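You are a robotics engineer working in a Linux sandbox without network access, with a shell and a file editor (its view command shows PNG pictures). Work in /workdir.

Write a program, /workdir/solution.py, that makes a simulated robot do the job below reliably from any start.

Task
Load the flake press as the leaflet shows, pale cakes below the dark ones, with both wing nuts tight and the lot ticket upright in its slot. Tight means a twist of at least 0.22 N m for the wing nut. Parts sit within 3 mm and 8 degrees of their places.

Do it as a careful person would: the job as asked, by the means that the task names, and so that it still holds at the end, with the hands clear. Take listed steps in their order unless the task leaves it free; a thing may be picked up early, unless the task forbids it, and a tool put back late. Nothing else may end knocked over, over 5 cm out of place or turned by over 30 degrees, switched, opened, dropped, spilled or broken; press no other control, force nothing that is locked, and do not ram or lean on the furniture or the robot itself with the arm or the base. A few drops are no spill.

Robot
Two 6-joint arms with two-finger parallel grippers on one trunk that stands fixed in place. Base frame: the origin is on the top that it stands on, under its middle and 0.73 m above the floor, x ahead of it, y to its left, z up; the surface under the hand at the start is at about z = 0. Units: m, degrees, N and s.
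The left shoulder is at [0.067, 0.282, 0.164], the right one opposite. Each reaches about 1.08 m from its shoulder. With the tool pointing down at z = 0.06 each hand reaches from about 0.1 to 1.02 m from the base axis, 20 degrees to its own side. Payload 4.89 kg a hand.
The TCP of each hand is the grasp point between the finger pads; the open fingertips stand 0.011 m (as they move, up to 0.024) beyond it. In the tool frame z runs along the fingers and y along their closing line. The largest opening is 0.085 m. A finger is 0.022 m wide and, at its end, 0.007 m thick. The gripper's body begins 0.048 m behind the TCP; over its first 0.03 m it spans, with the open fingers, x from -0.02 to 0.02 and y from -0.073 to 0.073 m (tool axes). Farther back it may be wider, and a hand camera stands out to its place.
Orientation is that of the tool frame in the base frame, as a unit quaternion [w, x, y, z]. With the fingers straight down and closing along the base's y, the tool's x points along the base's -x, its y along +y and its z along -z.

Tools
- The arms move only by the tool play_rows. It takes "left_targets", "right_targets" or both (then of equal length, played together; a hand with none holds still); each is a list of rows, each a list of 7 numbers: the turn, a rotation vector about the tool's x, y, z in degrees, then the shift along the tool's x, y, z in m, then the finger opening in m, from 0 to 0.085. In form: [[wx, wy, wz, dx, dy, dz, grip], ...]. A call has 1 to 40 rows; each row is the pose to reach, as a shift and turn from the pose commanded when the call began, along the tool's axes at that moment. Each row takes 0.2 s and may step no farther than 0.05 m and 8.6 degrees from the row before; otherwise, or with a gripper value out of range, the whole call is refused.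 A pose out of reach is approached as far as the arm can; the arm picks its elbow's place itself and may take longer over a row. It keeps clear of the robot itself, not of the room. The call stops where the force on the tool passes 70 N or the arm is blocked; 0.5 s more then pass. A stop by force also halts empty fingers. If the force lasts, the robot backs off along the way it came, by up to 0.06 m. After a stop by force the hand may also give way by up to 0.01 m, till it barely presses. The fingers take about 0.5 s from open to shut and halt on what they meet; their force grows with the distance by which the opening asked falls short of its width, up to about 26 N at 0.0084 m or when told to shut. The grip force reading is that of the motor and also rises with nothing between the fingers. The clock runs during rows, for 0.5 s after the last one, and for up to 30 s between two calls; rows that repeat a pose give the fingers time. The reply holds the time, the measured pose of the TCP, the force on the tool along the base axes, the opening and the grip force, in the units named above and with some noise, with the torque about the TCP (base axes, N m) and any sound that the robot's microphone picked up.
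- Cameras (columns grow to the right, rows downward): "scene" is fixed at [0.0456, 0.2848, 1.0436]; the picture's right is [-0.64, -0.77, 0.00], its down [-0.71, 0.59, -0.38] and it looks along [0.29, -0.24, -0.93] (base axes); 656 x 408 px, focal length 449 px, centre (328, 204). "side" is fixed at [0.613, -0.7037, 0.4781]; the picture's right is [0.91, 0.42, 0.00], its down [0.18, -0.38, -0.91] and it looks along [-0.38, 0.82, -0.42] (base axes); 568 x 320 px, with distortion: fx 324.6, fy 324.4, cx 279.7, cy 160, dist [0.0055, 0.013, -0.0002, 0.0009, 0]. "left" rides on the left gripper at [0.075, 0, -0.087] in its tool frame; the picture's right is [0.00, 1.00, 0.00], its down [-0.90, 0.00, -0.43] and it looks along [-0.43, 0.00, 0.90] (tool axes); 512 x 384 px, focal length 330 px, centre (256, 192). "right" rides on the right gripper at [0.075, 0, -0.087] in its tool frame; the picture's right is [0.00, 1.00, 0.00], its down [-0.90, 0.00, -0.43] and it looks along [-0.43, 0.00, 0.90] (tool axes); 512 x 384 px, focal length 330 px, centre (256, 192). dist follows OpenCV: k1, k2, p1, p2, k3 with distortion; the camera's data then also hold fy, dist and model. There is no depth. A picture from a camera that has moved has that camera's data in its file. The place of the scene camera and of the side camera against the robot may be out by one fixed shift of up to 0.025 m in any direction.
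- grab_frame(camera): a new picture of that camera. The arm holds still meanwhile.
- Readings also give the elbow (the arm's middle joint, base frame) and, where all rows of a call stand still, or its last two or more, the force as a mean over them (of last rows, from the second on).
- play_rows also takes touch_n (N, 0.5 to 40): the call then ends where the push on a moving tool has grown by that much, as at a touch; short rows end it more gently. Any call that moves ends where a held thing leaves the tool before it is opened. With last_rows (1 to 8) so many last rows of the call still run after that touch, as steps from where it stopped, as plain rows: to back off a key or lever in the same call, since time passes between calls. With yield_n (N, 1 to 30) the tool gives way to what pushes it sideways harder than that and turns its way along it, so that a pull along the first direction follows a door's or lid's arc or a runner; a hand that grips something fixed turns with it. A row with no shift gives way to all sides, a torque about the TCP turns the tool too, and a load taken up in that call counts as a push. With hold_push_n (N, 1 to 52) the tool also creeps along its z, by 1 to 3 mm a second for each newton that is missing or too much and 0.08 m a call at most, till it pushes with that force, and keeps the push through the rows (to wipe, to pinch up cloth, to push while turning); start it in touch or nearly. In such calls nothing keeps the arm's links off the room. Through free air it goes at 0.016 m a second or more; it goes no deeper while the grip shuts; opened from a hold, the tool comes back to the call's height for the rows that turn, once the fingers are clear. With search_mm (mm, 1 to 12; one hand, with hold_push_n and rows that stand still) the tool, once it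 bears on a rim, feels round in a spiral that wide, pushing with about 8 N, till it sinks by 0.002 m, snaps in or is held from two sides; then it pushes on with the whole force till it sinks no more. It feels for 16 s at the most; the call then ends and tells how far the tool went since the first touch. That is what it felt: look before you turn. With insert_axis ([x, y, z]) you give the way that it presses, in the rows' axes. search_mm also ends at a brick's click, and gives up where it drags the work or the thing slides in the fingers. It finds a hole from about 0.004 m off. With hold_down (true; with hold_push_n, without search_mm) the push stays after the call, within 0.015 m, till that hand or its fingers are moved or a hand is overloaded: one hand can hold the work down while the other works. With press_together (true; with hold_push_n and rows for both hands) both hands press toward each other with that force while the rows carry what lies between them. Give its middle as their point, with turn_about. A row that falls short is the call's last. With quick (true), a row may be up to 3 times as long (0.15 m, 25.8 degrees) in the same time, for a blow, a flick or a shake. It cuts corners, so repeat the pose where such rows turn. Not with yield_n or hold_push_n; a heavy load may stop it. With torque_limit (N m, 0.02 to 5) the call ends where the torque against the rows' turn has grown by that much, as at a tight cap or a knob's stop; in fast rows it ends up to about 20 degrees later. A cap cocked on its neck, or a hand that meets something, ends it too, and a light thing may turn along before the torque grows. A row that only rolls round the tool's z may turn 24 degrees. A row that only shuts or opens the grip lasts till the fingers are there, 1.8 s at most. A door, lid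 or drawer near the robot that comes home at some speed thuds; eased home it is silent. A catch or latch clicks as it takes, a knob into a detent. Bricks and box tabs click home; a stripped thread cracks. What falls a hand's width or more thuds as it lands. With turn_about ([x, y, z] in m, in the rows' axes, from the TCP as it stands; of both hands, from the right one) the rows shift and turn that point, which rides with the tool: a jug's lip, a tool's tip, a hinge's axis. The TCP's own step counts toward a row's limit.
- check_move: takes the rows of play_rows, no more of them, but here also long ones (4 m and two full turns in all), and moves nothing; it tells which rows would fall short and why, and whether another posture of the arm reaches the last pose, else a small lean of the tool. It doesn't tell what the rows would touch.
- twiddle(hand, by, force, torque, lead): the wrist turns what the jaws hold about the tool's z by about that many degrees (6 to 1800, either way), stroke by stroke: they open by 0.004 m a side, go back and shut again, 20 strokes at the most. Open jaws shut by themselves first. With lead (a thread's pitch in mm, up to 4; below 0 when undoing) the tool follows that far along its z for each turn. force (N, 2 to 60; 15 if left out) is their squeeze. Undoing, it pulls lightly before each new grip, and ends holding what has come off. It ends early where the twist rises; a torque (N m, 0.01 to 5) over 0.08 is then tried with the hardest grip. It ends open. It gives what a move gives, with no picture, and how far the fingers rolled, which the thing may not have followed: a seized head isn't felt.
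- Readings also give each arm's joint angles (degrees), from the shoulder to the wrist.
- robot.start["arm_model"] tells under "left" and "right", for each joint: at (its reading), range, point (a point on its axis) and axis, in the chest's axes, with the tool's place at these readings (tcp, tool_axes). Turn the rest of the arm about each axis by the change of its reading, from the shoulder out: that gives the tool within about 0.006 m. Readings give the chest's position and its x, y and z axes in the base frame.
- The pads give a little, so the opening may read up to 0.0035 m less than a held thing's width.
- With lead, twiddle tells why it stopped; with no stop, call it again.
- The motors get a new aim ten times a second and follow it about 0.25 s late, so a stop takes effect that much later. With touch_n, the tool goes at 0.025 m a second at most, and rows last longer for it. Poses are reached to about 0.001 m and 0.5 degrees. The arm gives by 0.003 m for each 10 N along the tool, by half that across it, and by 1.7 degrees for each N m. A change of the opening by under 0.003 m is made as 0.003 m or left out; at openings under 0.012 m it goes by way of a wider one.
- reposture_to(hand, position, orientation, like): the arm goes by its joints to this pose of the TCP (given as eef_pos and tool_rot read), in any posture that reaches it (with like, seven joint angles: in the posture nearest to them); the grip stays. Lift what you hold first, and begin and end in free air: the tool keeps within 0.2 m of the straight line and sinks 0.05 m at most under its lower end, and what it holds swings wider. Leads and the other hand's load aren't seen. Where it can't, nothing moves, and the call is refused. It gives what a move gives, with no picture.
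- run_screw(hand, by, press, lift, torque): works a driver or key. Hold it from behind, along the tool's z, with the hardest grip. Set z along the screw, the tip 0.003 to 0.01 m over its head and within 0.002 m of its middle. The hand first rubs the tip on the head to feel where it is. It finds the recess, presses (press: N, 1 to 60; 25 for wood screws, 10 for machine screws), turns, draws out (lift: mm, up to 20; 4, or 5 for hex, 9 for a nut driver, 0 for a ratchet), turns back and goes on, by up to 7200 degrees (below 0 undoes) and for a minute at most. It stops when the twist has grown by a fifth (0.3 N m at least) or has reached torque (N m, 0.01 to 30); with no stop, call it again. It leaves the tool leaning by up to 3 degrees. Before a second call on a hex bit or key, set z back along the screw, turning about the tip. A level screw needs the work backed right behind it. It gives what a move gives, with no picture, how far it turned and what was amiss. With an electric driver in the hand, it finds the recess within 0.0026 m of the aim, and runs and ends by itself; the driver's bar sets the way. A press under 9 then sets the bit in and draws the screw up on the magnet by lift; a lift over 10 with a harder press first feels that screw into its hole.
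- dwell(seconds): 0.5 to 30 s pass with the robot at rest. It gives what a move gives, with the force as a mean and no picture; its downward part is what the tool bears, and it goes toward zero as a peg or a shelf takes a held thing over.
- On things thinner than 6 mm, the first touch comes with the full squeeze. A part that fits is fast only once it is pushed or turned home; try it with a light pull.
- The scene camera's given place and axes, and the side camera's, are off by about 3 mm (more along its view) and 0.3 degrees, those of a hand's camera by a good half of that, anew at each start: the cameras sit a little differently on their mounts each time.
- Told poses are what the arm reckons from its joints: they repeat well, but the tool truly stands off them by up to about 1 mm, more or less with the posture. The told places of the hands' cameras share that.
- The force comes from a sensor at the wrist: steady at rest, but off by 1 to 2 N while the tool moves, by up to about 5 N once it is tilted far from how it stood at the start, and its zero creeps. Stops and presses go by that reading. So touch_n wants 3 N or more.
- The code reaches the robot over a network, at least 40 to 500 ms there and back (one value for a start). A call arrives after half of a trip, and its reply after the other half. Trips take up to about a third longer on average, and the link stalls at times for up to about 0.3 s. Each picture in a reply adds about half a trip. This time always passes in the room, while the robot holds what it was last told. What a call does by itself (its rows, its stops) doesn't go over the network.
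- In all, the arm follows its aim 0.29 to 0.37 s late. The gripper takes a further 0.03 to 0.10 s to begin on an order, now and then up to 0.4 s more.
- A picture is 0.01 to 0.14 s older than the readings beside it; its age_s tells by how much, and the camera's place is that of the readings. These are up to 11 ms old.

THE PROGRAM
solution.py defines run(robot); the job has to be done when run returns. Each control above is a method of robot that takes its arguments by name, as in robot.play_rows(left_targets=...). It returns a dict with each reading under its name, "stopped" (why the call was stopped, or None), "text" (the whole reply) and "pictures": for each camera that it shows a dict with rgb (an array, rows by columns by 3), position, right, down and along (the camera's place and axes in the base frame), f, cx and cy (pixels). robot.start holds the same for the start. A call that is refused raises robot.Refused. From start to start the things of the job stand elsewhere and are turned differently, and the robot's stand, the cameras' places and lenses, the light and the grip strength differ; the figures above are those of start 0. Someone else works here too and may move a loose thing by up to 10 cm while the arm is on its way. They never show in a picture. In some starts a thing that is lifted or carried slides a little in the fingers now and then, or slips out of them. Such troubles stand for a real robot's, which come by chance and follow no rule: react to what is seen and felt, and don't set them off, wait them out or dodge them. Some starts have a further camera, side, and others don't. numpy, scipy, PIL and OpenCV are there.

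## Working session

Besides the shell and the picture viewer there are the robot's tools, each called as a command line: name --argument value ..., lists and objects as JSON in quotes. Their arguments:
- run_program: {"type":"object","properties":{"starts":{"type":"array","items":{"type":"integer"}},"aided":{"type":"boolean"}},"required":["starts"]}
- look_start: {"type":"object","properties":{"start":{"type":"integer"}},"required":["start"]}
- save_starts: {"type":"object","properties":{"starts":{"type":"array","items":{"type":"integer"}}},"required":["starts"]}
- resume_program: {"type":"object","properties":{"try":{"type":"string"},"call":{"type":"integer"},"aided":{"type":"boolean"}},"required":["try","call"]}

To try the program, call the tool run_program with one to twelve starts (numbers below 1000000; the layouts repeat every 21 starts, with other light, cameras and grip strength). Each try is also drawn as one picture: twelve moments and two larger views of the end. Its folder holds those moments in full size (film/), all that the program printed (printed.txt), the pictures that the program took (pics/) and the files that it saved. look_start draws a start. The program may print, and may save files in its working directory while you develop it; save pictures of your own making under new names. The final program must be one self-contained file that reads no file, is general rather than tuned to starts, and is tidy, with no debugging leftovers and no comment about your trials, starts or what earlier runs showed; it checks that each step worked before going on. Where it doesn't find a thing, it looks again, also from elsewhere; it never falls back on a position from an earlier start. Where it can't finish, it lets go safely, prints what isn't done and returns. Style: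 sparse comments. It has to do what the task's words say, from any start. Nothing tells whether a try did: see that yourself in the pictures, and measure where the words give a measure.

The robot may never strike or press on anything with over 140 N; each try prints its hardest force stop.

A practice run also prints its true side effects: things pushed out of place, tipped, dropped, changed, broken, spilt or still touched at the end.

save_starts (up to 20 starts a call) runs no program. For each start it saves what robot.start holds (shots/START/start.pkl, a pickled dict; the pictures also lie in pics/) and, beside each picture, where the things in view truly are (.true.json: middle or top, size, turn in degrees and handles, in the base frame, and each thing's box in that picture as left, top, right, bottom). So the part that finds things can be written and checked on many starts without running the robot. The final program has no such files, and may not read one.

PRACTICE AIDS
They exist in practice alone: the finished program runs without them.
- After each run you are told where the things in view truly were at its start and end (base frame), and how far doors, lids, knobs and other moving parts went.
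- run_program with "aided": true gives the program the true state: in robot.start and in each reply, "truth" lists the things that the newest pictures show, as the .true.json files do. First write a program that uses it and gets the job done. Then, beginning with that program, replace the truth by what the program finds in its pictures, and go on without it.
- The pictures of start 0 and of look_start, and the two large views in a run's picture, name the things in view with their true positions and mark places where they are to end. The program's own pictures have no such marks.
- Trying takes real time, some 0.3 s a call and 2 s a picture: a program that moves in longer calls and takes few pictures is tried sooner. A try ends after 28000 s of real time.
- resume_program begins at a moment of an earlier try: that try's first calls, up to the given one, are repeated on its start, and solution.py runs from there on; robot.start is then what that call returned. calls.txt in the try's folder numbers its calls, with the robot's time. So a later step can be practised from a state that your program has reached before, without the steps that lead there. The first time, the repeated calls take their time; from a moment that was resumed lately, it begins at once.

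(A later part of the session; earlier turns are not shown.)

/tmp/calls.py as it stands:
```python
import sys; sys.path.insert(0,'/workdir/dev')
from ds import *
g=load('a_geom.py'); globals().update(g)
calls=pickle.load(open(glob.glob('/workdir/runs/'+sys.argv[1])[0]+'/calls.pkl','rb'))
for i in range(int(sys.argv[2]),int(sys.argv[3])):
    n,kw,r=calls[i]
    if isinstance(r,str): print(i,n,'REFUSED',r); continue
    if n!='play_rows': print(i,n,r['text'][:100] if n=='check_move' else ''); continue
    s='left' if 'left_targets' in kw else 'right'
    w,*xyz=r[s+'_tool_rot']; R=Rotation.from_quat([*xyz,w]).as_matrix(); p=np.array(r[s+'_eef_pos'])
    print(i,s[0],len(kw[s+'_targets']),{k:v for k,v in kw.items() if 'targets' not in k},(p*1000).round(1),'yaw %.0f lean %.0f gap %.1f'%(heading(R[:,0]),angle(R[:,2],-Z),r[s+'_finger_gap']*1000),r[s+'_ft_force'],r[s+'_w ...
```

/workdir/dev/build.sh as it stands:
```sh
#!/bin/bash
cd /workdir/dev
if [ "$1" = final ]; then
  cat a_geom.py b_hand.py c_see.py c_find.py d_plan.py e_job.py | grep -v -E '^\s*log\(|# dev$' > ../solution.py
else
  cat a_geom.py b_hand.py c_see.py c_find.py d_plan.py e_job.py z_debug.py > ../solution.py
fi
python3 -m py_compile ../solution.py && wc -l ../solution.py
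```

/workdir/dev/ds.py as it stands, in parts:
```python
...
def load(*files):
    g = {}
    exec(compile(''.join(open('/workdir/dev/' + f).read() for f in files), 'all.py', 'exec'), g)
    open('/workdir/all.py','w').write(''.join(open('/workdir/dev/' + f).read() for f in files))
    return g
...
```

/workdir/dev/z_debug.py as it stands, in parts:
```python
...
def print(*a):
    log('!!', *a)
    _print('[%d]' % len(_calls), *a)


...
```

```bash
cd /workdir/dev; cat c_see.py c_find.py
```

```text
# ---------------------------------------------------------------- seeing

COLOURS = {'pale cake': 'yellow', 'wing nut': 'yellow', 'lot ticket': 'yellow', 'dark cake': 'brown', 'yoke bar': 'red',
           'die spring': 'blue', 'parting plate': 'white', 'follower block': 'white', 'press': 'steel'}
MAT_CHROMA = np.array([-0.2, -0.12])


def ramp(x, zero, one):
    return np.clip((x - zero) / (one - zero), 0, 1)


class Part:
    def __init__(self, kind, T, held=False):
        self.kind, self.T, self.held = kind, T, held
        self.shape = PRESS if kind == 'press' else SHAPES[kind]
        self.colour = COLOURS[kind]
        self.score, self.measured = 0, False

    @property
    def upright(self):
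        return self.T[2, 2] > 0.85

    @property
    def solids(self):
        return [carry(self.T, solid) for solid in self.shape.solids]

    @property
    def skin(self):
        return carry(self.T, self.shape.skin)

    @property
    def foot(self):
        return carry(self.T, self.shape.corners)[:, 2].min()

    def at(self, T):
        return Part(self.kind, T, self.held)


class View:
    def __init__(self, picture, hand):
        self.hand, self.tool = hand, hand.T
        self.told = pose(picture['position'], np.column_stack([picture[k] for k in ('right', 'down', 'along')]))
        self.f, self.centre = picture['f'], np.array([picture['cx'], picture['cy']]) - 0.5
        self.rgb = cv2.GaussianBlur(picture['rgb'].astype(np.float32), (0, 0), 0.7)
        light = np.log(self.rgb + 4)
        self.chroma, self.light = light[..., [0, 2]] - light[..., [1]], light[..., 1]
        self.maps = {}
        self.blind = self.cover(carry(hand.T, hand_corners(hand.gap)[:8]), 7)
        if hand.load:
            self.blind |= self.cover(hand.load.at(hand.T @ hand.load.T).solids, 10)
        if hand.cast is None:
            u, v = self.chroma[self.blind == 0].T
            green = (u < -0.08) & (v < 0.04) & (v > -0.3)
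            hand.cast = np.array([np.median(u[green]), np.median(v[green])]) - MAT_CHROMA

    @property
    def T(self):
        return self.told @ self.hand.mount

    def project(self, points):
        local = carry(inv(self.T), points)
        return self.f * local[..., :2] / np.maximum(local[..., 2:], 0.01) + self.centre

    def point(self, pixel, z):
        ray = self.T[:3, :3] @ np.append((pixel - self.centre) / self.f, 1)
        return self.T[:3, 3] + ray * (z - self.T[2, 3]) / ray[2]

    def cover(self, solids, grow):
        mask = np.zeros(self.light.shape, np.uint8)
        for solid in solids:
            cv2.fillConvexPoly(mask, cv2.convexHull(self.project(solid).round().astype(np.int32)), 1)
        return cv2.dilate(mask, np.ones((2 * grow + 1,) * 2, np.uint8))

    def sees(self, pixels, held=False):
        size = np.array(self.blind.shape[::-1])
        inside = ((pixels > 1) & (pixels < size - 2)).all(-1)
        col, row = np.moveaxis(pixels.clip(0, size - 1).round().astype(int), -1, 0)
        return inside if held else inside & (self.blind[row, col] == 0)

    def tint(self, colour):
        """How well each pixel matches a colour, from 0 to 1."""
        if colour not in self.maps:
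            u, v = np.moveaxis(self.chroma - self.hand.cast, -1, 0)
            grey = ramp(np.hypot(u - 0.005, 0.75 * (v + 0.02)), 0.16, 0.08)
            glint = ramp(v + 2.5 * u, 0, -0.1) * ramp(v - 0.22 * ramp(self.light, 5.15, 5.4), -0.27, -0.37)
            self.maps[colour] = {
                'mat': lambda: ramp(u, -0.06, -0.14) * ramp(v, 0.06, -0.02),
                'wood': lambda: ramp(np.hypot(u - 0.16, 0.7 * (v + 0.29)), 0.12, 0.05),
                'yellow': lambda: np.maximum(ramp(v, -0.36, -0.56) * ramp(v + 1.6 * u, 0.08, -0.08), glint),
                'brown': lambda: ramp(u, 0.18, 0.29) * ramp(v + 1.6 * u, -0.08, 0.08) * ramp(v + 0.42 * u, 0.04, -0.04),
                'red': lambda: ramp(u, 0.18, 0.42) * ramp(v + 0.48 * u, -0.04, 0.06),
                'blue': lambda: ramp(v, 0.05, 0.3),
                'white': lambda: grey * ramp(self.light, 4.3, 4.7),
                'steel': lambda: grey * ramp(self.light, 5.2, 4.8),
            }[colour]().astype(np.float32)
        return self.maps[colour]


def sample(image, pixels):
    pixels = pixels.astype(np.float32)
    return cv2.remap(image, pixels[..., 0], pixels[..., 1], cv2.INTER_LINEAR, borderMode=cv2.BORDER_REPLICATE)


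def in_sight(part, points, view, others):
    """Which of these points of a part nothing hides from the camera."""
    world = carry(part.T, points)
    seen = view.sees(view.project(world), part.held)
    if part.kind == 'lot ticket' and part.upright:
        seen &= (points[:, 2] > -0.012) | part.held  # its foot may be in a slot
    for body in (part, *others):
        if seen.any() and (body is part or near_ray(body, part, view)):
            back = inv(body.T)
            seen[seen] = ~body.shape.hides(carry(back, world[seen]), carry(back, view.T[:3, 3]))
    return seen


def near_ray(body, part, view):
    reach = (norm(body.shape.size) + norm(part.shape.size)) / 2
    return segment_distance(body.T[None, :3, 3], part.T[:3, 3], view.T[:3, 3]) < reach


def contour(part, view, others, creases=False):
    """The part's visible edges: world points, pixels, outward normals, and which of them are on the outline."""
    shape = part.shape
    rays = carry(inv(part.T), view.T[:3, 3]) - shape.points
    left, right = (shape.left * rays).sum(1) > 0, (shape.right * rays).sum(1) > 0
    picks = np.flatnonzero((left != right) | (left & shape.crisp & creases))
    picks = picks[in_sight(part, shape.points[picks], view, others)]
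    world = carry(part.T, shape.points[picks])
    pixels, ahead, outside = view.project(carry(part.T, shape.points[picks] + MM * np.array(
        [np.zeros((len(picks), 3)), shape.tangents[picks], (shape.left + shape.right)[picks]])))
    normals = (ahead - pixels)[:, ::-1] * (1, -1)
    lengths = norm(normals, axis=1)
    normals *= (np.where((normals * (outside - pixels)).sum(1) < 0, -1, 1) / (lengths + 1e-9))[:, None]
    return world, pixels, normals, (left != right)[picks], lengths * norm(world - view.T[:3, 3], axis=1) / (view.f * MM)


def edge_offsets(part, view, pixels, normals, rim, reach):
    """How far along each normal the picture's edge lies, and how clear it is."""
    step = max(0.5, reach / 8)
    ticks = np.arange(-round(reach / step) - 4, round(reach / step) + 5) * step
    lines = pixels[:, None] + ticks[:, None] * normals[:, None]
    tint = sample(view.tint(part.colour), lines)
    total = np.cumsum(tint, axis=1)
    drop = (total[:, 3:-5] - total[:, :-8] - total[:, 7:-1] + total[:, 4:-4]) / 3
    strength = drop.clip(0)
    if reach < FINE:
        rgb = sample(view.rgb, lines)
        slope = norm(rgb[:, 5:-3] - rgb[:, 3:-5], axis=2) / (rgb.mean((1, 2))[:, None] + 30)
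        strength = slope * np.where(rim[:, None], 0.15 + strength, 0.4)
    strength = strength * view.sees(lines[:, 4:-4] + 2 * normals[:, None], part.held)
    ticks = ticks[4:-4]
    best = (strength * (1 - 0.4 * (ticks / reach) ** 2)).argmax(1).clip(1, len(ticks) - 2)
    before, peak, after = np.take_along_axis(slope if reach < FINE else strength, best[:, None] + (-1, 0, 1), 1).T
    nudge = (0.5 * (before - after) / np.minimum(before - 2 * peak + after, -1e-4)).clip(-1, 1)
    clarity = np.take_along_axis(strength, best[:, None], 1)[:, 0]
    return ticks[best] + nudge * step, ramp(clarity, 0.01, 0.12) if reach < FINE else ramp(clarity, 0.15, 0.7)


FINE = 3.5
MOUNT_SPREAD = (2.0, 2.0, 2.5, 0.2, 0.2, 0.2)


def fit(part, views, spread, reaches, others=(), frame=None, calibrate=None):
    """Pull a part's edges onto the pictures; spread is the doubt of its pose along and about the frame's axes (mm, degrees)."""
    scale = np.array(([MM] * 3 + [np.pi / 180] * 3) * 2)
    stiffness = 1 / (np.array((*spread, *MOUNT_SPREAD)) * scale) ** 2
    if calibrate is None:
        stiffness[6:] *= 1e12
    frame = pose(part.T[:3, 3]) if frame is None else frame
    start, moved = inv(frame) @ part.T, np.zeros(12)
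    for reach in reaches:
        rows, offsets, weights = [np.zeros((0, 12))], [[]], [[]]
        for view in views:
            world, pixels, normals, rim, length = contour(part, view, others, reach < FINE)
            if len(world) < 4:
                continue
            offset, clarity = edge_offsets(part, view, pixels, normals, rim, reach)
            local = carry(inv(view.T), world)
            pull = np.column_stack([normals, -(normals * local[:, :2]).sum(1) / local[:, 2]]) * view.f / local[:, 2:]
            along, lever = pull @ view.T[:3, :3].T @ frame[:3, :3], carry(inv(frame), world) - moved[:3]
            rows.append(np.hstack([along, np.cross(lever, along), -pull, -np.cross(local, pull)]))
            offsets.append(offset)
            weights.append(clarity * length.clip(0, 1))
        J, offsets, weights = np.vstack(rows), np.concatenate(offsets), np.concatenate(weights)
        if calibrate is not None:
            moved[6:] = untwist(calibrate.mount)
        noise, step = max(0.6, 0.3 * reach), np.zeros(12)
        for width in (3 * noise, 1.5 * noise, noise):
            w = 0.25 * weights / noise ** 2 / (1 + ((offsets - J @ step) / width) ** 2)
            step = np.linalg.solve(J.T @ (J * w[:, None]) + np.diag(stiffness), J.T @ (w * offsets) - stiffness * moved)
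        moved += step
        part = part.at(frame @ twist(moved[:6]) @ start)
        if calibrate is not None:
            calibrate.mount = twist(moved[6:])
    part.score = match(part, views, others)
    return part


def edge_share(part, view, others=(), least=4):
    """What share of a part's visible edges the picture bears out; all of them if too few can be seen to tell."""
    _, pixels, normals, rim, length = contour(part, view, others, creases=True)
    if length.clip(0, 1).sum() < least:
        return 1
    offset, clarity = edge_offsets(part, view, pixels, normals, rim, 3)
    return np.average(clarity * ramp(np.abs(offset), 2, 1), weights=length.clip(0, 1))


def match(part, views, others=()):
    """How well the pictures show this part here: its colour within its outline, less that just outside."""
    scores, weights = [0], [0.05]
    for view in views:
        _, pixels, normals, _, length = contour(part, view, others)
        if len(pixels) < 6:
            continue
        skin = part.shape.skin[::max(1, len(part.shape.skin) // 400)]
        inner = view.project(carry(part.T, skin[in_sight(part, skin, view, others)]))
        outer = pixels + 2.5 * normals
        own = view.cover(part.solids, 0)
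        free = view.sees(outer, part.held) & (sample(own, outer[None])[0] == 0)
        if len(inner) and free.any():
            tint = view.tint(part.colour)
            lining = np.average(sample(tint, (pixels - (3 if part.shape is CAKE else 1.5) * normals)[None])[0], weights=length)
            inside = (sample(tint, inner[None]).mean() + lining) / 2
            scores.append(inside - np.average(sample(tint, outer[None, free])[0], weights=length[free]))
            weights.append(len(inner) / len(skin))
    return np.average(scores, weights=weights)


# ---------------------------------------------------------------- finding things

CELL = 0.003
CHART = np.moveaxis(np.mgrid[0.02:0.75:CELL, -0.75:0.75:CELL], 0, -1)
BOARD_HALF = np.array([0.114, 0.114])
LEAFLET = box((0,), (-0.21, 0.21), (0,)), box((0.193,), (-0.21, 0.21), (0.265,))
LOOSE, FLAT = (15, 15, 10, 12, 12, 25), (15, 15, 0.01, 0.01, 0.01, 25)
SURE = 0.45
LEVELS = (0, BOARD_TOP, BOARD_TOP + 9)


def chart(views, colour, z):
    """The bench from above at this height: 1 where it has the colour, -1 where not, 0 where unseen."""
    total, count = 0, 1e-6
    for view in views:
        pixels = view.project(np.dstack([CHART, np.full(CHART.shape[:2], z)]))
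        seen = view.sees(pixels)
        total, count = total + seen * (2 * sample(view.tint(colour), pixels) - 1), count + seen
    return (total / count).astype(np.float32)


def find_patch(image, inner, outer, yaws):
    """Where the image is high in the inner rectangle and low in the rest of the outer one: (score, pose)."""
    reach = int(norm(np.abs(outer).max(0)) / CELL) + 1
    cells = np.moveaxis(np.mgrid[-reach:reach + 1, -reach:reach + 1], 0, -1) * CELL
    best = -np.inf, None
    for yaw in yaws:
        local = cells @ turn(Z, yaw)[:2, :2]
        inside, within = (ramp(np.minimum(local - low, high - local).min(2), -CELL / 2, CELL / 2) for low, high in (inner, outer))
        kernel = inside / inside.sum() - (within - inside) / (within - inside).sum()
        scores = cv2.filter2D(image, -1, kernel, borderType=cv2.BORDER_CONSTANT) / 2
        if scores.max() > best[0]:
            best = scores.max(), shift(*CHART[np.unravel_index(scores.argmax(), scores.shape)]) @ turn(Z, yaw)
    return best


def within(T, half):
    return (np.abs((CHART - T[:2, 3]) @ T[:2, :2]) < half).all(2)


def find_leaflet(views):
    image = chart(views, 'white', 0.004) - chart(views, 'mat', 0)
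    score, T = find_patch(image / 2, ((0, -0.21), (0.02, 0.21)), ((-0.02, -0.25), (0.02, 0.25)), range(-20, 21, 2))
    return carry(T, np.vstack(LEAFLET)) if score > 0.35 else None


def find_boards(views):
    image = (chart(views, 'wood', BOARD_TOP * MM) - chart(views, 'mat', BOARD_TOP * MM)) / 2
    boards = []
    for _ in range(2):
        score, T = find_patch(image, (-BOARD_HALF, BOARD_HALF), (-BOARD_HALF - 0.012, BOARD_HALF + 0.012), range(-45, 45))
        if score > 0.35:
            boards.append(T)
            image[within(T, BOARD_HALF)] = -1
    return boards


def find_press(views):
    """The press's pose, but for which of its long sides has the slot."""
    half = PRESS.size[:2] / 2
    score, T = find_patch(chart(views, 'steel', BED_TOP * MM), (-half, half), (-half - 0.02, half + 0.02), range(0, 180, 3))
    return T if score > 0.25 else None


def slot_darkness(press, views, others):
    line = np.linspace((-12, SLOT_Y, SLOT_TOP + 0.5), (12, SLOT_Y, SLOT_TOP + 0.5), 25) * MM
    light = [sample(view.light, view.project(carry(press.T, line))[None])[0][in_sight(press, line, view, others)]
             - np.median(view.light[view.tint('steel') > 0.5]) for view in views]
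    return -np.concatenate([*light, [0]]).mean()


def resting(kind):
    """The turns in which a part may come to lie."""
    if kind == 'wing nut':
        ways = [(np.eye(4), 180), (turn(X, 122), 360)] + [(turn(X, 90) @ turn(Z, roll), 360) for roll in (-22, 22)]
    else:
        ways = [(np.eye(4), {'die spring': 1, 'yoke bar': 180, 'lot ticket': 180}.get(kind, 90)), (turn(X, 90), 180)]
    if kind == 'lot ticket':
        ways.append((turn(Y, 90), 180))
    return [turn(Z, yaw) @ R for R, span in ways for yaw in range(0, span, 10 if kind == 'yoke bar' else 30)]


def right_way_up(part):
    if part.kind != 'wing nut' and part.T[2, 2] < 0:
        part.T = part.T @ turn(X, 180)
    return part


def print_on_top(ticket, views, others):
    """The ticket with its top at the end that bears the print."""
    lead = 0
    for view, face in itertools.product(views, (-2.05, 2.05)):
        shades = []
        for end in (1, -1):
            patch = box(np.linspace(-10, 10, 15), [face], end * np.linspace(11, 21, 11)) * MM
            seen = in_sight(Part(ticket.kind, ticket.T, True), patch, view, others)
            if seen.mean() > 0.7:
                pixels = view.project(carry(ticket.T, patch[seen]))
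                shades.append((sample(view.light, pixels[None]).std(), sample(view.tint('yellow'), pixels[None]).mean()))
        if len(shades) == 2 and min(tint for _, tint in shades) > 0.6:
            lead += shades[0][0] - shades[1][0]
    return ticket if lead > -0.03 else ticket.at(ticket.T @ turn(X, 180))


def settle(part, views, others):
    """Fit the part again as resting on the bench, a board or a pedestal, and level if it nearly is."""
    upward = max((s * axis for axis in part.T[:3, :3].T for s in (1, -1)), key=lambda axis: axis[2])
    slack = 7 if views[0].T[2, 3] > 0.35 else 3.5
    T = part.T
    if angle(upward, Z) < 1.7 * slack:
        T = pose(T[:3, 3], (turn(swing(upward, Z), 1) @ T)[:3, :3])
    levels = LEVELS if part.kind == 'parting plate' else LEVELS[:2]
    drop = min((level * MM - part.at(T).foot for level in levels), key=abs)
    if abs(drop) < slack * MM:
        rested = fit(part.at(shift(z=drop) @ T), views, FLAT, (5, 3, 2, 2), others)
        if rested.score > part.score - 0.1:
            return rested
    part.score -= 0.1
    return part


def recognise(kinds, view, pixels, views, others, floor):
    """The part that best explains what this view shows at one of these pixels."""
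    views = [v for v in views if v.sees(v.project(view.point(pixels[0], 0.02)))]
    reach = 8 if view.T[2, 3] > 0.35 else 14
    guesses = []
    for kind, pixel in itertools.product(kinds, pixels):
        ground = floor(view.point(pixel, 0.02)[None])[0]
        tries = [Part(kind, pose(view.point(pixel, ground - Part(kind, R).foot)) @ R) for R in resting(kind)]
        tries = [fit(part, [view], FLAT, (reach, reach * 0.6), others) for part in tries]
        guesses += sorted(tries, key=lambda part: -part.score)[:7 if kind == 'wing nut' else 3]
    best = max(part.score for part in guesses)
    guesses = [fit(part, views, LOOSE, (reach, reach * 0.7, 5, 4, 3, 2, 2), others) for part in guesses if part.score > best - 0.3]
    guesses = [right_way_up(part) for part in guesses if -0.008 < part.foot < 0.14]
    guesses = [settle(part, views, others) for part in guesses]
    return max(guesses, key=lambda part: part.score + 0.04 * part.upright, default=None)


def blobs(view, mask):
    """Patches of a mask that are the size of a part or two: (rank, pixels at their middle, the patch)."""
    count, labels, stats, middles = cv2.connectedComponentsWithStats(mask)
    hidden = cv2.dilate(np.pad(view.blind, 1, constant_values=1), np.ones((7, 7), np.uint8))[1:-1, 1:-1]
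    depth = cv2.distanceTransform(mask, cv2.DIST_L2, 3)
    for i in range(1, count):
        area = stats[i, cv2.CC_STAT_AREA] * (view.T[2, 3] / view.f) ** 2
        if 0.00009 < area < 0.013 and stats[i, cv2.CC_STAT_AREA] > 20:
            patch = labels == i
            thickest = np.array(np.unravel_index((depth * patch).argmax(), mask.shape)[::-1], float)
            yield area - hidden[patch].any(), [middles[i]] + [thickest] * int(norm(thickest - middles[i]) > 8), patch


def cloth(view):
    """Where a view from above shows more blue in one piece than two springs would."""
    blue = cv2.morphologyEx((view.tint('blue') > 0.5).astype(np.uint8), cv2.MORPH_CLOSE, np.ones((11, 11), np.uint8))
    _, labels, stats, _ = cv2.connectedComponentsWithStats(blue)
    large = stats[:, cv2.CC_STAT_AREA] * (view.T[2, 3] / view.f) ** 2 > 0.003
    return cv2.dilate(blue * large[labels], np.ones((9, 9), np.uint8))


def find_parts(views, kinds, known, floor):
    """All parts of these kinds that the views show besides the known ones."""
    found = []
    for colour in dict.fromkeys(COLOURS[kind] for kind in kinds):
        masks = [cv2.morphologyEx((view.tint(colour) > 0.5).astype(np.uint8), cv2.MORPH_CLOSE, np.ones((3, 3), np.uint8))
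                 * (1 - view.blind) for view in views]
        fresh = [part for part in known if part.colour == colour]
        for _ in range(25):
            for (view, mask), part in itertools.product(zip(views, masks), fresh):
                mask &= 1 - view.cover(part.solids, 3)
            spots = [(*blob, view, mask) for view, mask in zip(views, masks) for blob in blobs(view, mask)
                     if on_bench(view.point(blob[1][0], 0.02))]
            if not spots:
                break
            _, pixels, patch, view, mask = max(spots, key=lambda spot: spot[0])
            part = recognise([k for k in kinds if COLOURS[k] == colour], view, pixels, views, known + found, floor)
            fresh = [part] if part and part.score > SURE and not any(overlap(part, p) for p in known + found) else []
            found += fresh
            if not fresh:
                mask[patch] = 0
    return sorted(found, key=lambda part: -part.score)


def on_bench(point):
    return 0.04 < point[0] < 0.66 and abs(point[1]) < 0.64


def overlap(part, other):
    return other.kind != 'press' and (np.abs(carry(inv(other.T), part.T[:3, 3])) < other.shape.size / 2).all()


def stand_under(part):
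    """Points of the pedestal or the holder that a plate or the ticket is laid out on."""
    if part.kind == 'parting plate' and part.foot > (BOARD_TOP + 5) * MM:
        half, top = (13, 13), part.foot
    elif part.kind == 'lot ticket' and part.upright:
        half, top = (19, 8), part.foot + 0.012
    else:
        return []
    grid = box(*(np.linspace(-h, h, 10) for h in half), [0]) * MM
    return carry(shift(*part.T[:2, 3], top) @ turn(Z, heading(part.T[:3, 0])), grid)
```

```bash
cd /workdir; python3 /tmp/calls.py 023_start112 93 101; cat runs/023_start112/printed.txt | tail -20; ls runs/023_start112 runs/023_start112/film; sed -n 90,102p runs/023_start112/calls.txt | cut -c1-300
```

```text
93 r 13 {'touch_n': 5} [ 313.3 -190.5   38.7] yaw 90 lean 12 gap 45.9 [1.7, 0.2, 0.0] [-0.05, 0.25, -0.07] 
94 r 2 {} [ 313.2 -190.2   38.9] yaw 90 lean 12 gap 30.0 [-1.9, -0.8, 0.9] [0.0, 0.22, -0.01] 
95 r 3 {} [ 313.5 -190.6   68.7] yaw 90 lean 12 gap 30.0 [1.6, 0.4, -0.1] [-0.06, 0.22, -0.08] 
96 check_move every row is in reach
97 r 34 {} [ 324.6 -321.   189.7] yaw 162 lean 56 gap 0.0 [4.3, -0.1, 2.6] [0.1, 0.17, -0.07] stopped in row 23 (right hand): the held thing left the tool; the commanded pose is now th
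98 r 3 {} [ 324.5 -320.8  199.9] yaw 162 lean 57 gap 0.0 [4.3, -0.5, 2.9] [0.12, 0.13, -0.16] 
99 check_move every row is in reach
100 r 7 {} [ 429.9 -340.4  369.1] yaw -180 lean 26 gap 0.0 [0.9, 0.4, 0.7] [-0.01, 0.13, -0.02] 
[458] Setback: no lot ticket is in sight.
[494] Setback: no lot ticket is in sight.
[530] Setback: no lot ticket is in sight.
[566] Setback: no lot ticket is in sight.
[602] Setback: no lot ticket is in sight.
[638] Setback: no lot ticket is in sight.
[694] Setback: the lot ticket is not where it was seen.
[732] Setback: no lot ticket is in sight.
[768] Setback: no lot ticket is in sight.
[804] Setback: no lot ticket is in sight.
[840] Setback: no lot ticket is in sight.
[876] Setback: no lot ticket is in sight.
[912] Setback: no lot ticket is in sight.
[948] Setback: no lot ticket is in sight.
[984] Setback: no lot ticket is in sight.
[1020] Setback: no lot ticket is in sight.
[1056] Setback: no lot ticket is in sight.
[1092] Setback: no lot ticket is in sight.
[1128] Setback: no lot ticket is in sight.
[1131] Not done: 1 x lot ticket not in place
runs/023_start112:
calls.pkl
calls.txt
film
film.png
log.txt
looks.pkl
pics
printed.txt
solution.py

runs/023_start112/film:
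00_1343s.png
01_1415s.png
02_1491s.png
03_1655s.png
04_1744s.png
05_1838s.png
06_1935s.png
07_2037s.png
08_2146s.png
09_2380s.png
10_2507s.png
11_2619s.png
90 147.5 s check_move
91 148.8 s play_rows
92 148.8 s grab_frame
93 152.2 s play_rows
94 153.7 s play_rows
95 154.9 s play_rows
96 155.2 s check_move
97 158.9 s play_rows
98 158.9 s grab_frame
99 160.3 s play_rows
100 167.6 s play_rows
101 169.2 s play_rows
102 170.5 s play_rows
```

```bash
cd /workdir/runs/023_start112; ls pics | head -40; python3 - <<'E'
import pickle
c=pickle.load(open('calls.pkl','rb'))
print(len(c), type(c[0]))
for i in range(88,100):
    x=c[i]
    r = x[-1] if isinstance(x,(list,tuple)) else x
    t = r.get('truth') if isinstance(r,dict) else None
    if t:
        for th in t:
            if 'ticket' in str(th.get('name','')): print(i, th)
E
```

```text
1002_right.json
1002_right.png
1005_right.json
1005_right.png
1008_right.json
1008_right.png
1011_right.json
1011_right.png
1020_right.json
1020_right.png
1023_right.json
1023_right.png
1026_right.json
1026_right.png
1029_right.json
1029_right.png
1034_left.json
1034_left.png
1037_left.json
1037_left.png
1041_left.json
1041_left.png
1044_left.json
1044_left.png
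1047_left.json
1047_left.png
1050_left.json
1050_left.png
1053_left.json
1053_left.png
1057_left.json
1057_left.png
1060_left.json
1060_left.png
1063_left.json
1063_left.png
1066_left.json
1066_left.png
1071_right.json
1071_right.png
1131 <class 'tuple'>
88 {'name': 'lot ticket', 'centre': [0.314, -0.192, 0.02], 'size': [0.03, 0.004, 0.05], 'yaw': -179.0, 'tilt': 74, 'foot_top_z': [0.011, 0.029]}
89 {'name': 'lot ticket', 'centre': [0.314, -0.192, 0.02], 'size': [0.03, 0.004, 0.05], 'yaw': -179.0, 'tilt': 74, 'foot_top_z': [0.011, 0.029]}
90 {'name': 'lot ticket', 'centre': [0.314, -0.192, 0.02], 'size': [0.03, 0.004, 0.05], 'yaw': -179.0, 'tilt': 74, 'foot_top_z': [0.011, 0.029]}
91 {'name': 'lot ticket', 'centre': [0.314, -0.192, 0.02], 'size': [0.03, 0.004, 0.05], 'yaw': -179.0, 'tilt': 74, 'foot_top_z': [0.011, 0.029]}
92 {'name': 'lot ticket', 'centre': [0.314, -0.192, 0.02], 'size': [0.03, 0.004, 0.05], 'yaw': -179.0, 'tilt': 74, 'foot_top_z': [0.011, 0.029]}
93 {'name': 'lot ticket', 'centre': [0.314, -0.192, 0.02], 'size': [0.03, 0.004, 0.05], 'yaw': -179.0, 'tilt': 74, 'foot_top_z': [0.011, 0.029]}
94 {'name': 'lot ticket', 'centre': [0.314, -0.192, 0.02], 'size': [0.03, 0.004, 0.05], 'yaw': 180.0, 'tilt': 76, 'foot_top_z': [0.012, 0.028]}
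95 {'name': 'lot ticket', 'centre': [0.314, -0.192, 0.05], 'size': [0.03, 0.004, 0.05], 'yaw': 180.0, 'tilt': 76, 'foot_top_z': [0.042, 0.058]}
96 {'name': 'lot ticket', 'centre': [0.314, -0.192, 0.05], 'size': [0.03, 0.004, 0.05], 'yaw': 180.0, 'tilt': 76, 'foot_top_z': [0.042, 0.058]}
97 {'name': 'lot ticket', 'centre': [0.075, -0.649, -0.258], 'size': [0.03, 0.004, 0.05], 'yaw': -121.0, 'tilt': 34, 'foot_top_z': [-0.287, -0.228]}
98 {'name': 'lot ticket', 'centre': [-0.391, -0.445, -0.728], 'size': [0.03, 0.004, 0.05], 'yaw': 167.0, 'tilt': 90, 'foot_top_z': [-0.73, -0.726]}
99 {'name': 'lot ticket', 'centre': [-0.391, -0.445, -0.728], 'size': [0.03, 0.004, 0.05], 'yaw': 167.0, 'tilt': 90, 'foot_top_z': [-0.73, -0.726]}
```

```bash
cd /workdir/dev; ./build.sh; cat z_debug.py
```

```text
1591 ../solution.py


import pickle, traceback


def _fmt(a):
    if isinstance(a, np.ndarray) and a.shape == (4, 4):
        return '<%s yaw %.1f tilt %.1f>' % (_fmt(a[:3, 3] * 1000), heading(a[:3, 0]), angle(a[:3, 2], Z))
    if isinstance(a, np.ndarray):
        return str(a.round(1).tolist())
    if isinstance(a, (list, tuple)):
        return '(' + ' '.join(map(_fmt, a)) + ')'
    return '%.4g' % a if isinstance(a, float) else str(a)


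_calls = []


def log(*a):
    _print('[%d]' % len(_calls), *map(_fmt, a), flush=True, file=_log)


_print, _log = print, open('log.txt', 'w')


def print(*a):
    log('!!', *a)
    _print('[%d]' % len(_calls), *a)


class _Recorder:
    def __init__(self, robot):
        self._robot, self.Refused, self.start = robot, robot.Refused, robot.start

    def __getattr__(self, name):
        def call(**kw):
            try:
                r = getattr(self._robot, name)(**kw)
            except self.Refused as e:
                _calls.append((name, kw, str(e)))
                raise
            slim = dict(r)
            slim['pictures'] = {k: dict(p, rgb=cv2.imencode('.png', p['rgb'])[1]) for k, p in r.get('pictures', {}).items()}
            _calls.append((name, kw, slim))
            if r.get('stopped') and 'as much as was asked' not in r['stopped'] or 'out of reach' in r['text'] and name != 'check_move':
                log('  STOP', r.get('stopped') or r['text'][:200])
            for line in r['text'].split('\n'):
                if 'sound' in line or 'heard' in line:
                    log('  SOUND', line)
            return r
        return call


_run = run


def run(robot):
    try:
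        _run(_Recorder(robot))
    except Exception:
        print(traceback.format_exc())
    pickle.dump([(n, kw, r if isinstance(r, str) else dict(r, pictures=None)) for n, kw, r in _calls], open('calls.pkl', 'wb'))
    pickle.dump(_looks, open('looks.pkl', 'wb'))


_looks, _jobs = [], []
_look, _init = Hand.look, Job.__init__


def _new_init(self, robot):
    _init(self, robot)
    _jobs.append(self)


def _new_look(self):
    import sys
    view, job = _look(self), _jobs[0]
    f = sys._getframe(1)
    while f.f_code.co_name.startswith('<'):
        f = f.f_back
    part = f.f_locals.get('part')
    _looks.append(dict(call=len(_calls), tag=f.f_code.co_name, side=self.side, T=self.T, gap=self.gap, mount=self.mount.copy(), cast=self.cast,
                       load=self.load and (self.load.kind, self.load.T.copy()), press=job.press and job.press.T, seated=dict(job.seated),
                       part=(part.kind, part.T) if isinstance(part, Part) else None,
                       stands=job.stands, boards=job.boards, leaflet=job.leaflet, bare=job.bare,
                       loose=[(p.kind, p.T) for p in job.loose], pic=_calls[-1][2]['pictures'][self.side]))
    truth = _calls[-1][2].get('truth')
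    if truth and self.load:
        p = (self.T @ self.load.T)[:3, 3]
        t = min((t for t in truth if 'centre' in t), key=lambda t: norm(t['centre'] - p))
        log('  TRUE hold', t['name'], self.T[:3, :3].T @ (t['centre'] - p) * 1000, 'tilt', t['tilt'])
    return view


Hand.look, Job.__init__ = _new_look, _new_init
```

run_program --starts '[105,109,113,118]' --aided true

```text
start 105: the program ran to its end; ended at 1746 s after 1063 calls; force stops 0; side effects: none; picture: runs/024_start105/film.png
truly, at the start (base frame, m): press bed middle [0.279, 0.089, 0.065], turned -25.0 degrees; pale leaf cake middle [0.233, 0.4, 0.019], turned -95.0 degrees; dark leaf cake middle [0.315, 0.4, 0.019], turned -95.0 degrees; parting plate middle [0.312, -0.085, 0.023], turned -90.0 degrees; follower block middle [0.412, 0.4, 0.025], turned 1.0 degrees; die spring middle [0.236, 0.253, 0.024], turned 8.0 degrees; pale leaf cake middle [0.196, 0.327, 0.018], turned 27.0 degrees; dark leaf cake middle [0.315, 0.315, 0.019], turned -85.0 degrees; parting plate middle [0.312, -0.17, 0.023], turned -90.0 degrees; follower block middle [0.419, 0.24, 0.025], turned 105.0 degrees; die spring middle [0.32, 0.222, 0.024], turned -129.0 degrees; yoke bar middle [0.422, -0.193, 0.017], turned 109.0 degrees; lot ticket middle [0.315, -0.235, 0.036], turned -180.0 degrees; wing nut middle [0.233, -0.09, 0.022], turned 90.0 degrees; wing nut middle [0.177, -0.186, 0.007], turned 88.0 degrees; flake press leaflet middle [0.587, 0.046, 0.133], turned -91.0 degrees
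truly, at the end (base frame, m): press bed middle [0.279, 0.089, 0.065], turned -25.0 degrees; pale leaf cake middle [0.246, 0.103, 0.026], turned -115.0 degrees; dark leaf cake middle [0.312, 0.073, 0.047], turned -115.0 degrees; parting plate middle [0.247, 0.104, 0.036], turned -115.0 degrees; follower block middle [0.312, 0.073, 0.069], turned -25.0 degrees; die spring middle [0.36, 0.051, 0.108], turned -30.0 degrees; pale leaf cake middle [0.312, 0.073, 0.026], turned -115.0 degrees; dark leaf cake middle [0.247, 0.104, 0.047], turned -115.0 degrees; parting plate middle [0.312, 0.074, 0.036], turned 155.0 degrees; follower block middle [0.246, 0.103, 0.069], turned 65.0 degrees; die spring middle [0.198, 0.126, 0.108], turned -149.0 degrees; yoke bar middle [0.279, 0.089, 0.089], turned 156.0 degrees; lot ticket middle [0.315, -0.235, 0.036], turned -180.0 degrees; wing nut middle [0.233, -0.09, 0.022], turned 90.0 degrees; wing nut middle [0.309, -0.328, 0.007], turned 90.0 degrees; filter flannel middle [0.425, -0.403, 0.02], its own corners [[0.413, -0.408, 0.001], [0.348, -0.49, 0.01], [0.378, -0.491, 0.041], [0.548, -0.341, 0.001]], 26% lying open
[1063] Not done: 2 x wing nut not in place, 1 x lot ticket not in place, wing nuts not tight

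start 109: the program ran to its end; ended at 1360 s after 713 calls; force stops 0; side effects: none; picture: runs/024_start109/film.png
truly, at the start (base frame, m): press bed middle [0.357, 0.109, 0.065], turned 176.0 degrees; pale leaf cake middle [0.316, 0.304, 0.019], turned -18.0 degrees; dark leaf cake middle [0.336, 0.4, 0.019], turned 130.0 degrees; parting plate middle [0.312, -0.085, 0.023], turned -90.0 degrees; follower block middle [0.428, 0.392, 0.025], turned -11.0 degrees; die spring middle [0.399, 0.244, 0.024], turned -144.0 degrees; pale leaf cake middle [0.204, 0.22, 0.019], turned 148.0 degrees; dark leaf cake middle [0.228, 0.311, 0.019], turned 22.0 degrees; parting plate middle [0.312, -0.17, 0.023], turned -90.0 degrees; follower block middle [0.397, 0.315, 0.025], turned -90.0 degrees; die spring middle [0.326, 0.187, 0.009], turned -179.0 degrees; yoke bar middle [0.428, -0.177, 0.017], turned 87.0 degrees; lot ticket middle [0.315, -0.235, 0.036], turned -180.0 degrees; wing nut middle [0.255, -0.106, 0.022], turned -98.0 degrees; wing nut middle [0.374, -0.238, 0.022], turned 52.0 degrees; flake press leaflet middle [0.583, 0.082, 0.133], turned -91.0 degrees
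truly, at the end (base frame, m): press bed middle [0.356, 0.109, 0.065], turned 176.0 degrees; pale leaf cake middle [0.321, 0.113, 0.026], turned -4.0 degrees; dark leaf cake middle [0.392, 0.107, 0.047], turned 86.0 degrees; parting plate middle [0.321, 0.112, 0.036], turned -94.0 degrees; follower block middle [0.392, 0.106, 0.069], turned -94.0 degrees; die spring middle [0.267, 0.115, 0.107], turned -167.0 degrees; pale leaf cake middle [0.392, 0.107, 0.026], turned 86.0 degrees; dark leaf cake middle [0.32, 0.112, 0.047], turned 86.0 degrees; parting plate middle [0.391, 0.107, 0.036], turned 176.0 degrees; follower block middle [0.321, 0.112, 0.069], turned -94.0 degrees; die spring middle [0.445, 0.104, 0.108], turned -122.0 degrees; yoke bar middle [0.355, 0.11, 0.089], turned -4.0 degrees; lot ticket middle [0.359, 0.147, 0.043], turned 176.0 degrees; wing nut middle [0.445, 0.103, 0.131], turned -4.0 degrees; wing nut middle [0.267, 0.116, 0.131], turned 83.0 degrees; filter flannel middle [0.425, -0.403, 0.02], its own corners [[0.413, -0.408, 0.001], [0.348, -0.49, 0.01], [0.378, -0.491, 0.041], [0.548, -0.341, 0.001]], 26% lying open
[713] The press is loaded.

start 113: the program ran to its end; ended at 1286 s after 816 calls; force stops 0; side effects: none; picture: runs/024_start113/film.png
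truly, at the start (base frame, m): press bed middle [0.284, 0.095, 0.065], turned 173.0 degrees; pale leaf cake middle [0.226, 0.404, 0.019], turned -93.0 degrees; dark leaf cake middle [0.308, 0.408, 0.019], turned -93.0 degrees; parting plate middle [0.312, -0.071, 0.023], turned -88.0 degrees; follower block middle [0.386, 0.429, 0.025], turned -52.0 degrees; die spring middle [0.342, 0.27, 0.024], turned -81.0 degrees; pale leaf cake middle [0.192, 0.276, 0.018], turned 153.0 degrees; dark leaf cake middle [0.312, 0.323, 0.019], turned -83.0 degrees; parting plate middle [0.314, -0.155, 0.023], turned -88.0 degrees; follower block middle [0.441, 0.265, 0.022], turned 92.0 degrees; die spring middle [0.367, 0.31, 0.024], turned 35.0 degrees; yoke bar middle [0.402, -0.133, 0.017], turned -88.0 degrees; lot ticket middle [0.319, -0.22, 0.036], turned -178.0 degrees; wing nut middle [0.259, -0.043, 0.022], turned 78.0 degrees; wing nut middle [0.177, -0.175, 0.007], turned -86.0 degrees; flake press leaflet middle [0.58, 0.088, 0.133], turned -91.0 degrees
truly, at the end (base frame, m): press bed middle [0.285, 0.094, 0.065], turned 173.0 degrees; pale leaf cake middle [0.249, 0.099, 0.026], turned -97.0 degrees; dark leaf cake middle [0.321, 0.09, 0.047], turned 83.0 degrees; parting plate middle [0.249, 0.1, 0.036], turned -97.0 degrees; follower block middle [0.321, 0.09, 0.069], turned -98.0 degrees; die spring middle [0.373, 0.084, 0.108], turned -117.0 degrees; pale leaf cake middle [0.321, 0.09, 0.026], turned -7.0 degrees; dark leaf cake middle [0.249, 0.099, 0.047], turned -97.0 degrees; parting plate middle [0.321, 0.09, 0.036], turned 173.0 degrees; follower block middle [0.249, 0.099, 0.069], turned 83.0 degrees; die spring middle [0.196, 0.106, 0.107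], turned -9.0 degrees; yoke bar middle [0.285, 0.095, 0.089], turned 173.0 degrees; lot ticket middle [0.29, 0.132, 0.043], turned 172.0 degrees; wing nut middle [0.196, 0.106, 0.131], turned 129.0 degrees; wing nut middle [0.373, 0.083, 0.131], turned -20.0 degrees; filter flannel middle [0.425, -0.403, 0.02], its own corners [[0.413, -0.408, 0.001], [0.348, -0.49, 0.01], [0.378, -0.491, 0.041], [0.548, -0.341, 0.001]], 26% lying open
[209] Setback: the dark cake is not where it was seen.
[816] The press is loaded.

start 118: the program ran to its end; ended at 1486 s after 759 calls; force stops 0; side effects: none; picture: runs/024_start118/film.png
truly, at the start (base frame, m): press bed middle [0.329, -0.012, 0.065], turned -19.0 degrees; pale leaf cake middle [0.197, 0.302, 0.018], turned -132.0 degrees; dark leaf cake middle [0.3, 0.314, 0.019], turned 0.0 degrees; parting plate middle [0.32, -0.183, 0.023], turned -94.0 degrees; follower block middle [0.397, 0.3, 0.025], turned -90.0 degrees; die spring middle [0.249, 0.158, 0.024], turned 68.0 degrees; pale leaf cake middle [0.204, 0.219, 0.019], turned -18.0 degrees; dark leaf cake middle [0.315, 0.215, 0.019], turned -85.0 degrees; parting plate middle [0.314, -0.267, 0.023], turned -94.0 degrees; follower block middle [0.397, 0.215, 0.025], turned -90.0 degrees; die spring middle [0.333, 0.131, 0.024], turned 67.0 degrees; yoke bar middle [0.403, -0.254, 0.017], turned -94.0 degrees; lot ticket middle [0.312, -0.332, 0.036], turned 176.0 degrees; wing nut middle [0.264, -0.137, 0.022], turned 127.0 degrees; wing nut middle [0.222, -0.203, 0.022], turned -150.0 degrees; flake press leaflet middle [0.587, 0.066, 0.133], turned -91.0 degrees
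truly, at the end (base frame, m): press bed middle [0.328, -0.013, 0.065], turned -19.0 degrees; pale leaf cake middle [0.295, -0.001, 0.026], turned -109.0 degrees; dark leaf cake middle [0.363, -0.025, 0.047], turned -19.0 degrees; parting plate middle [0.295, -0.001, 0.036], turned -109.0 degrees; follower block middle [0.295, -0.001, 0.069], turned -109.0 degrees; die spring middle [0.412, -0.042, 0.108], turned 58.0 degrees; pale leaf cake middle [0.363, -0.024, 0.026], turned -109.0 degrees; dark leaf cake middle [0.295, -0.001, 0.047], turned -109.0 degrees; parting plate middle [0.362, -0.023, 0.036], turned 161.0 degrees; follower block middle [0.363, -0.024, 0.069], turned -109.0 degrees; die spring middle [0.244, 0.017, 0.108], turned 39.0 degrees; yoke bar middle [0.329, -0.012, 0.089], turned 161.0 degrees; lot ticket middle [0.316, -0.048, 0.043], turned 161.0 degrees; wing nut middle [0.413, -0.041, 0.131], turned -27.0 degrees; wing nut middle [0.244, 0.016, 0.131], turned 9.0 degrees; filter flannel middle [0.425, -0.503, 0.02], its own corners [[0.413, -0.508, 0.001], [0.348, -0.59, 0.01], [0.378, -0.591, 0.041], [0.547, -0.441, 0.001]], 26% lying open
[248] Setback: no follower block is in sight.
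[340] Setback: the yoke bar does not go home.
[759] The press is loaded.
```

```bash
cd /workdir; grep -n "wing nut" runs/024_start105/log.txt | head -3; awk -F'[][]' '$2>=400 && $2<640' runs/024_start105/log.txt | cut -c1-190 | head -70
```

```text
4:[25] survey ((pale cake <[197.5, 325.2, 18.4] yaw 26.8 tilt 18.6> 0.8722) (pale cake <[233.7, 398.6, 19.0] yaw -5.1 tilt 0.0> 0.8096) (parting plate <[312.2, -169.3, 22.5] yaw -0.0 tilt 0.0> 0.8714) (parting plate <[313.0, -85.7, 25.6] yaw -0.4 tilt 2.2> 0.8559) (dark cake <[316.5, 397.8, 19.0] yaw -4.8 tilt 0.0> 0.7164) (dark cake <[316.7, 312.9, 19.0] yaw 95.2 tilt 0.0> 0.6721) (follower block <[413.3, 398.2, 25.0] yaw 0.6 tilt 0.0> 0.8512) (follower block <[420.0, 237.7, 25.0] yaw 14.0 tilt 0.0> 0.7888) (yoke bar <[421.4, -192.5, 17.0] yaw 109.0 tilt 0.0> 0.8205) (die spring <[236.6, 251.0, 24.0] yaw -1.0 tilt 0.0> 0.7863) (die spring <[320.8, 220.0, 24.0] yaw 11.2 tilt 0.0> 0.7211) (wing nut <[177.1, -184.9, 7.7] yaw -91.8 tilt 123.5> 0.789) (wing nut <[233.0, -89.7, 21.5] yaw 90.3 tilt 0.0> 0.7566) (lot ticket <[315.3, -234.0, 36.0] yaw 179.7 tilt 0.0> 0.9298))
151:[390] == wing nut None
157:[416] == wing nut wing nut
[401] press right 3 <[277.5, 89.8, 0.0] yaw -24.8 tilt 0.0> 0.7737 [-3.0, -2.7, -1.0, -0.0, -0.1, 0.0]
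[410]   inspect 3 <[176.1, -185.0, 7.5] yaw -92.2 tilt 122.9> 0.8378
[410]   grasp 0.3554 <[171.2, -184.9, 23.5] yaw 178.2 tilt 180.0> 0.04005
[413]   pre-grasp [0.0, -0.1, -0.0] 0.01411 0.7427
[415]   gripped 0.04 34.3 [0.3, -0.2, -0.5]
[416] == wing nut wing nut
[416]   staging 200 <[308.0, -327.0, 8.3] yaw -90.4 tilt 122.9> <[303.5, -327.0, 23.8] yaw -180.0 tilt 180.0>
[419]   TRUE hold wing nut [0.0, -0.0, 0.4] tilt 122
[419]   hold [0.0, -0.6, -0.0] [0.0, -0.2, -0.0] (1.617 1.622) 0.5712
[421]   down [0.4, -0.2, -0.8]
[423] == wing nut None
[432]   inspect 3 <[308.3, -326.9, 7.6] yaw -89.9 tilt 122.6> 0.818
[432]   grasp 0.1071 <[303.4, -327.0, 23.5] yaw -179.3 tilt 180.0> 0.04008
[435]   pre-grasp [-0.2, 0.0, -0.0] 0.2809 0.7109
[437]   gripped 0.04 34.8 [0.1, -0.1, 0.1]
[438] == wing nut wing nut
[438]   staging 200 <[308.0, -327.0, 7.8] yaw -90.7 tilt 122.6> <[303.2, -327.0, 23.8] yaw 180.0 tilt 180.0>
[441]   TRUE hold wing nut [-0.2, -0.0, 0.5] tilt 122
[441]   hold [-0.1, -0.1, 0.2] [0.0, -0.2, -0.4] (1.582 1.613) 0.945
[443]   down [-0.0, 0.1, -0.2]
[445] == wing nut None
[454]   inspect 3 <[308.0, -326.8, 7.5] yaw -90.8 tilt 122.4> 0.8207
[454]   grasp 0.09829 <[303.1, -326.8, 23.5] yaw 179.9 tilt 180.0> 0.04007
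[457]   pre-grasp [0.2, -0.1, -0.0] 0.005084 0.7243
[459]   gripped 0.04 34.6 [0.4, 0.2, 0.2]
[460] == wing nut wing nut
[460]   staging 200 <[308.0, -327.0, 7.7] yaw -90.7 tilt 122.4> <[303.5, -327.0, 23.8] yaw -180.0 tilt 180.0>
[463]   TRUE hold wing nut [-0.3, -0.3, -0.5] tilt 122
[463]   hold [-0.1, -0.5, 0.2] [0.0, 0.0, -0.5] (1.605 1.637) 0.9977
[465]   down [0.1, -0.6, -0.2]
[467] == wing nut None
[476]   inspect 3 <[308.4, -327.4, 7.5] yaw -90.8 tilt 122.2> 0.815
[476]   grasp 0.09974 <[303.5, -327.4, 23.5] yaw 179.9 tilt 180.0> 0.04008
[479]   pre-grasp [0.1, -0.1, -0.0] 0.1339 0.7177
[481]   gripped 0.04 35.3 [0.5, 0.2, -0.0]
[482] == wing nut wing nut
[482]   staging 200 <[308.0, -327.0, 7.9] yaw -90.7 tilt 122.2> <[303.6, -327.0, 23.8] yaw -180.0 tilt 180.0>
[485]   TRUE hold wing nut [-1.0, -0.5, -0.3] tilt 122
[485]   hold [-0.1, -0.4, 0.2] [0.0, 0.2, -0.5] (1.586 1.621) 1.304
[487]   down [0.5, 0.0, -0.1]
[489] == wing nut None
[498]   inspect 3 <[308.3, -326.6, 7.5] yaw -90.5 tilt 122.5> 0.8057
[498]   grasp 0.09872 <[303.4, -326.6, 23.5] yaw -180.0 tilt 180.0> 0.04006
[501]   pre-grasp [0.2, -0.1, -0.0] 0.0297 0.6985
[503]   gripped 0.04 35.1 [-0.4, -0.0, -0.0]
[504] == wing nut wing nut
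[504]   staging 200 <[308.0, -327.0, 7.9] yaw -90.5 tilt 122.5> <[302.6, -327.0, 23.8] yaw 180.0 tilt 180.0>
[507]   TRUE hold wing nut [-0.4, -0.1, 0.5] tilt 123
[507]   hold [-0.1, -1.1, 0.1] [0.0, 0.2, 0.5] (1.607 1.61) 1.459
[509]   down [0.1, 0.7, -0.2]
[511] == wing nut None
[520]   inspect 3 <[307.8, -326.2, 7.4] yaw -90.4 tilt 122.7> 0.8238
[520]   grasp 0.09759 <[302.9, -326.2, 23.5] yaw 180.0 tilt 180.0> 0.04004
[523]   pre-grasp [0.0, -0.2, -0.0] 0.05291 0.7017
[525]   gripped 0.04 34.7 [0.1, 0.0, 0.5]
[526] == wing nut wing nut
[526]   staging 200 <[308.0, -327.0, 7.4] yaw -90.4 tilt 122.7> <[303.2, -327.0, 24.0] yaw -180.0 tilt 180.0>
[529]   TRUE hold wing nut [0.2, -0.6, -0.2] tilt 122
[529]   hold [-0.1, -0.1, 0.2] [0.0, 0.1, 0.1] (1.648 1.662) 0.466
[531]   down [-0.0, -0.3, -0.2]
[533] == wing nut None
[542]   inspect 3 <[307.7, -327.1, 7.5] yaw -91.1 tilt 122.3> 0.821
[542]   grasp 0.09394 <[302.8, -327.1, 23.5] yaw 179.4 tilt 180.0> 0.04006
[545]   pre-grasp [-0.1, -0.0, -0.0] 0.2184 0.7124
[547]   gripped 0.04 35 [-0.0, 0.3, 0.5]
[548] == wing nut wing nut
[548]   staging 200 <[308.0, -327.0, 7.5] yaw -90.5 tilt 122.3> <[303.1, -327.0, 24.0] yaw 180.0 tilt 180.0>
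[551]   TRUE hold wing nut [-0.6, -0.1, 0.2] tilt 122
[551]   hold [-0.2, -0.4, 0.2] [0.0, 0.1, -0.5] (1.594 1.615) 1.032
[553]   down [0.3, -0.3, -0.1]
```

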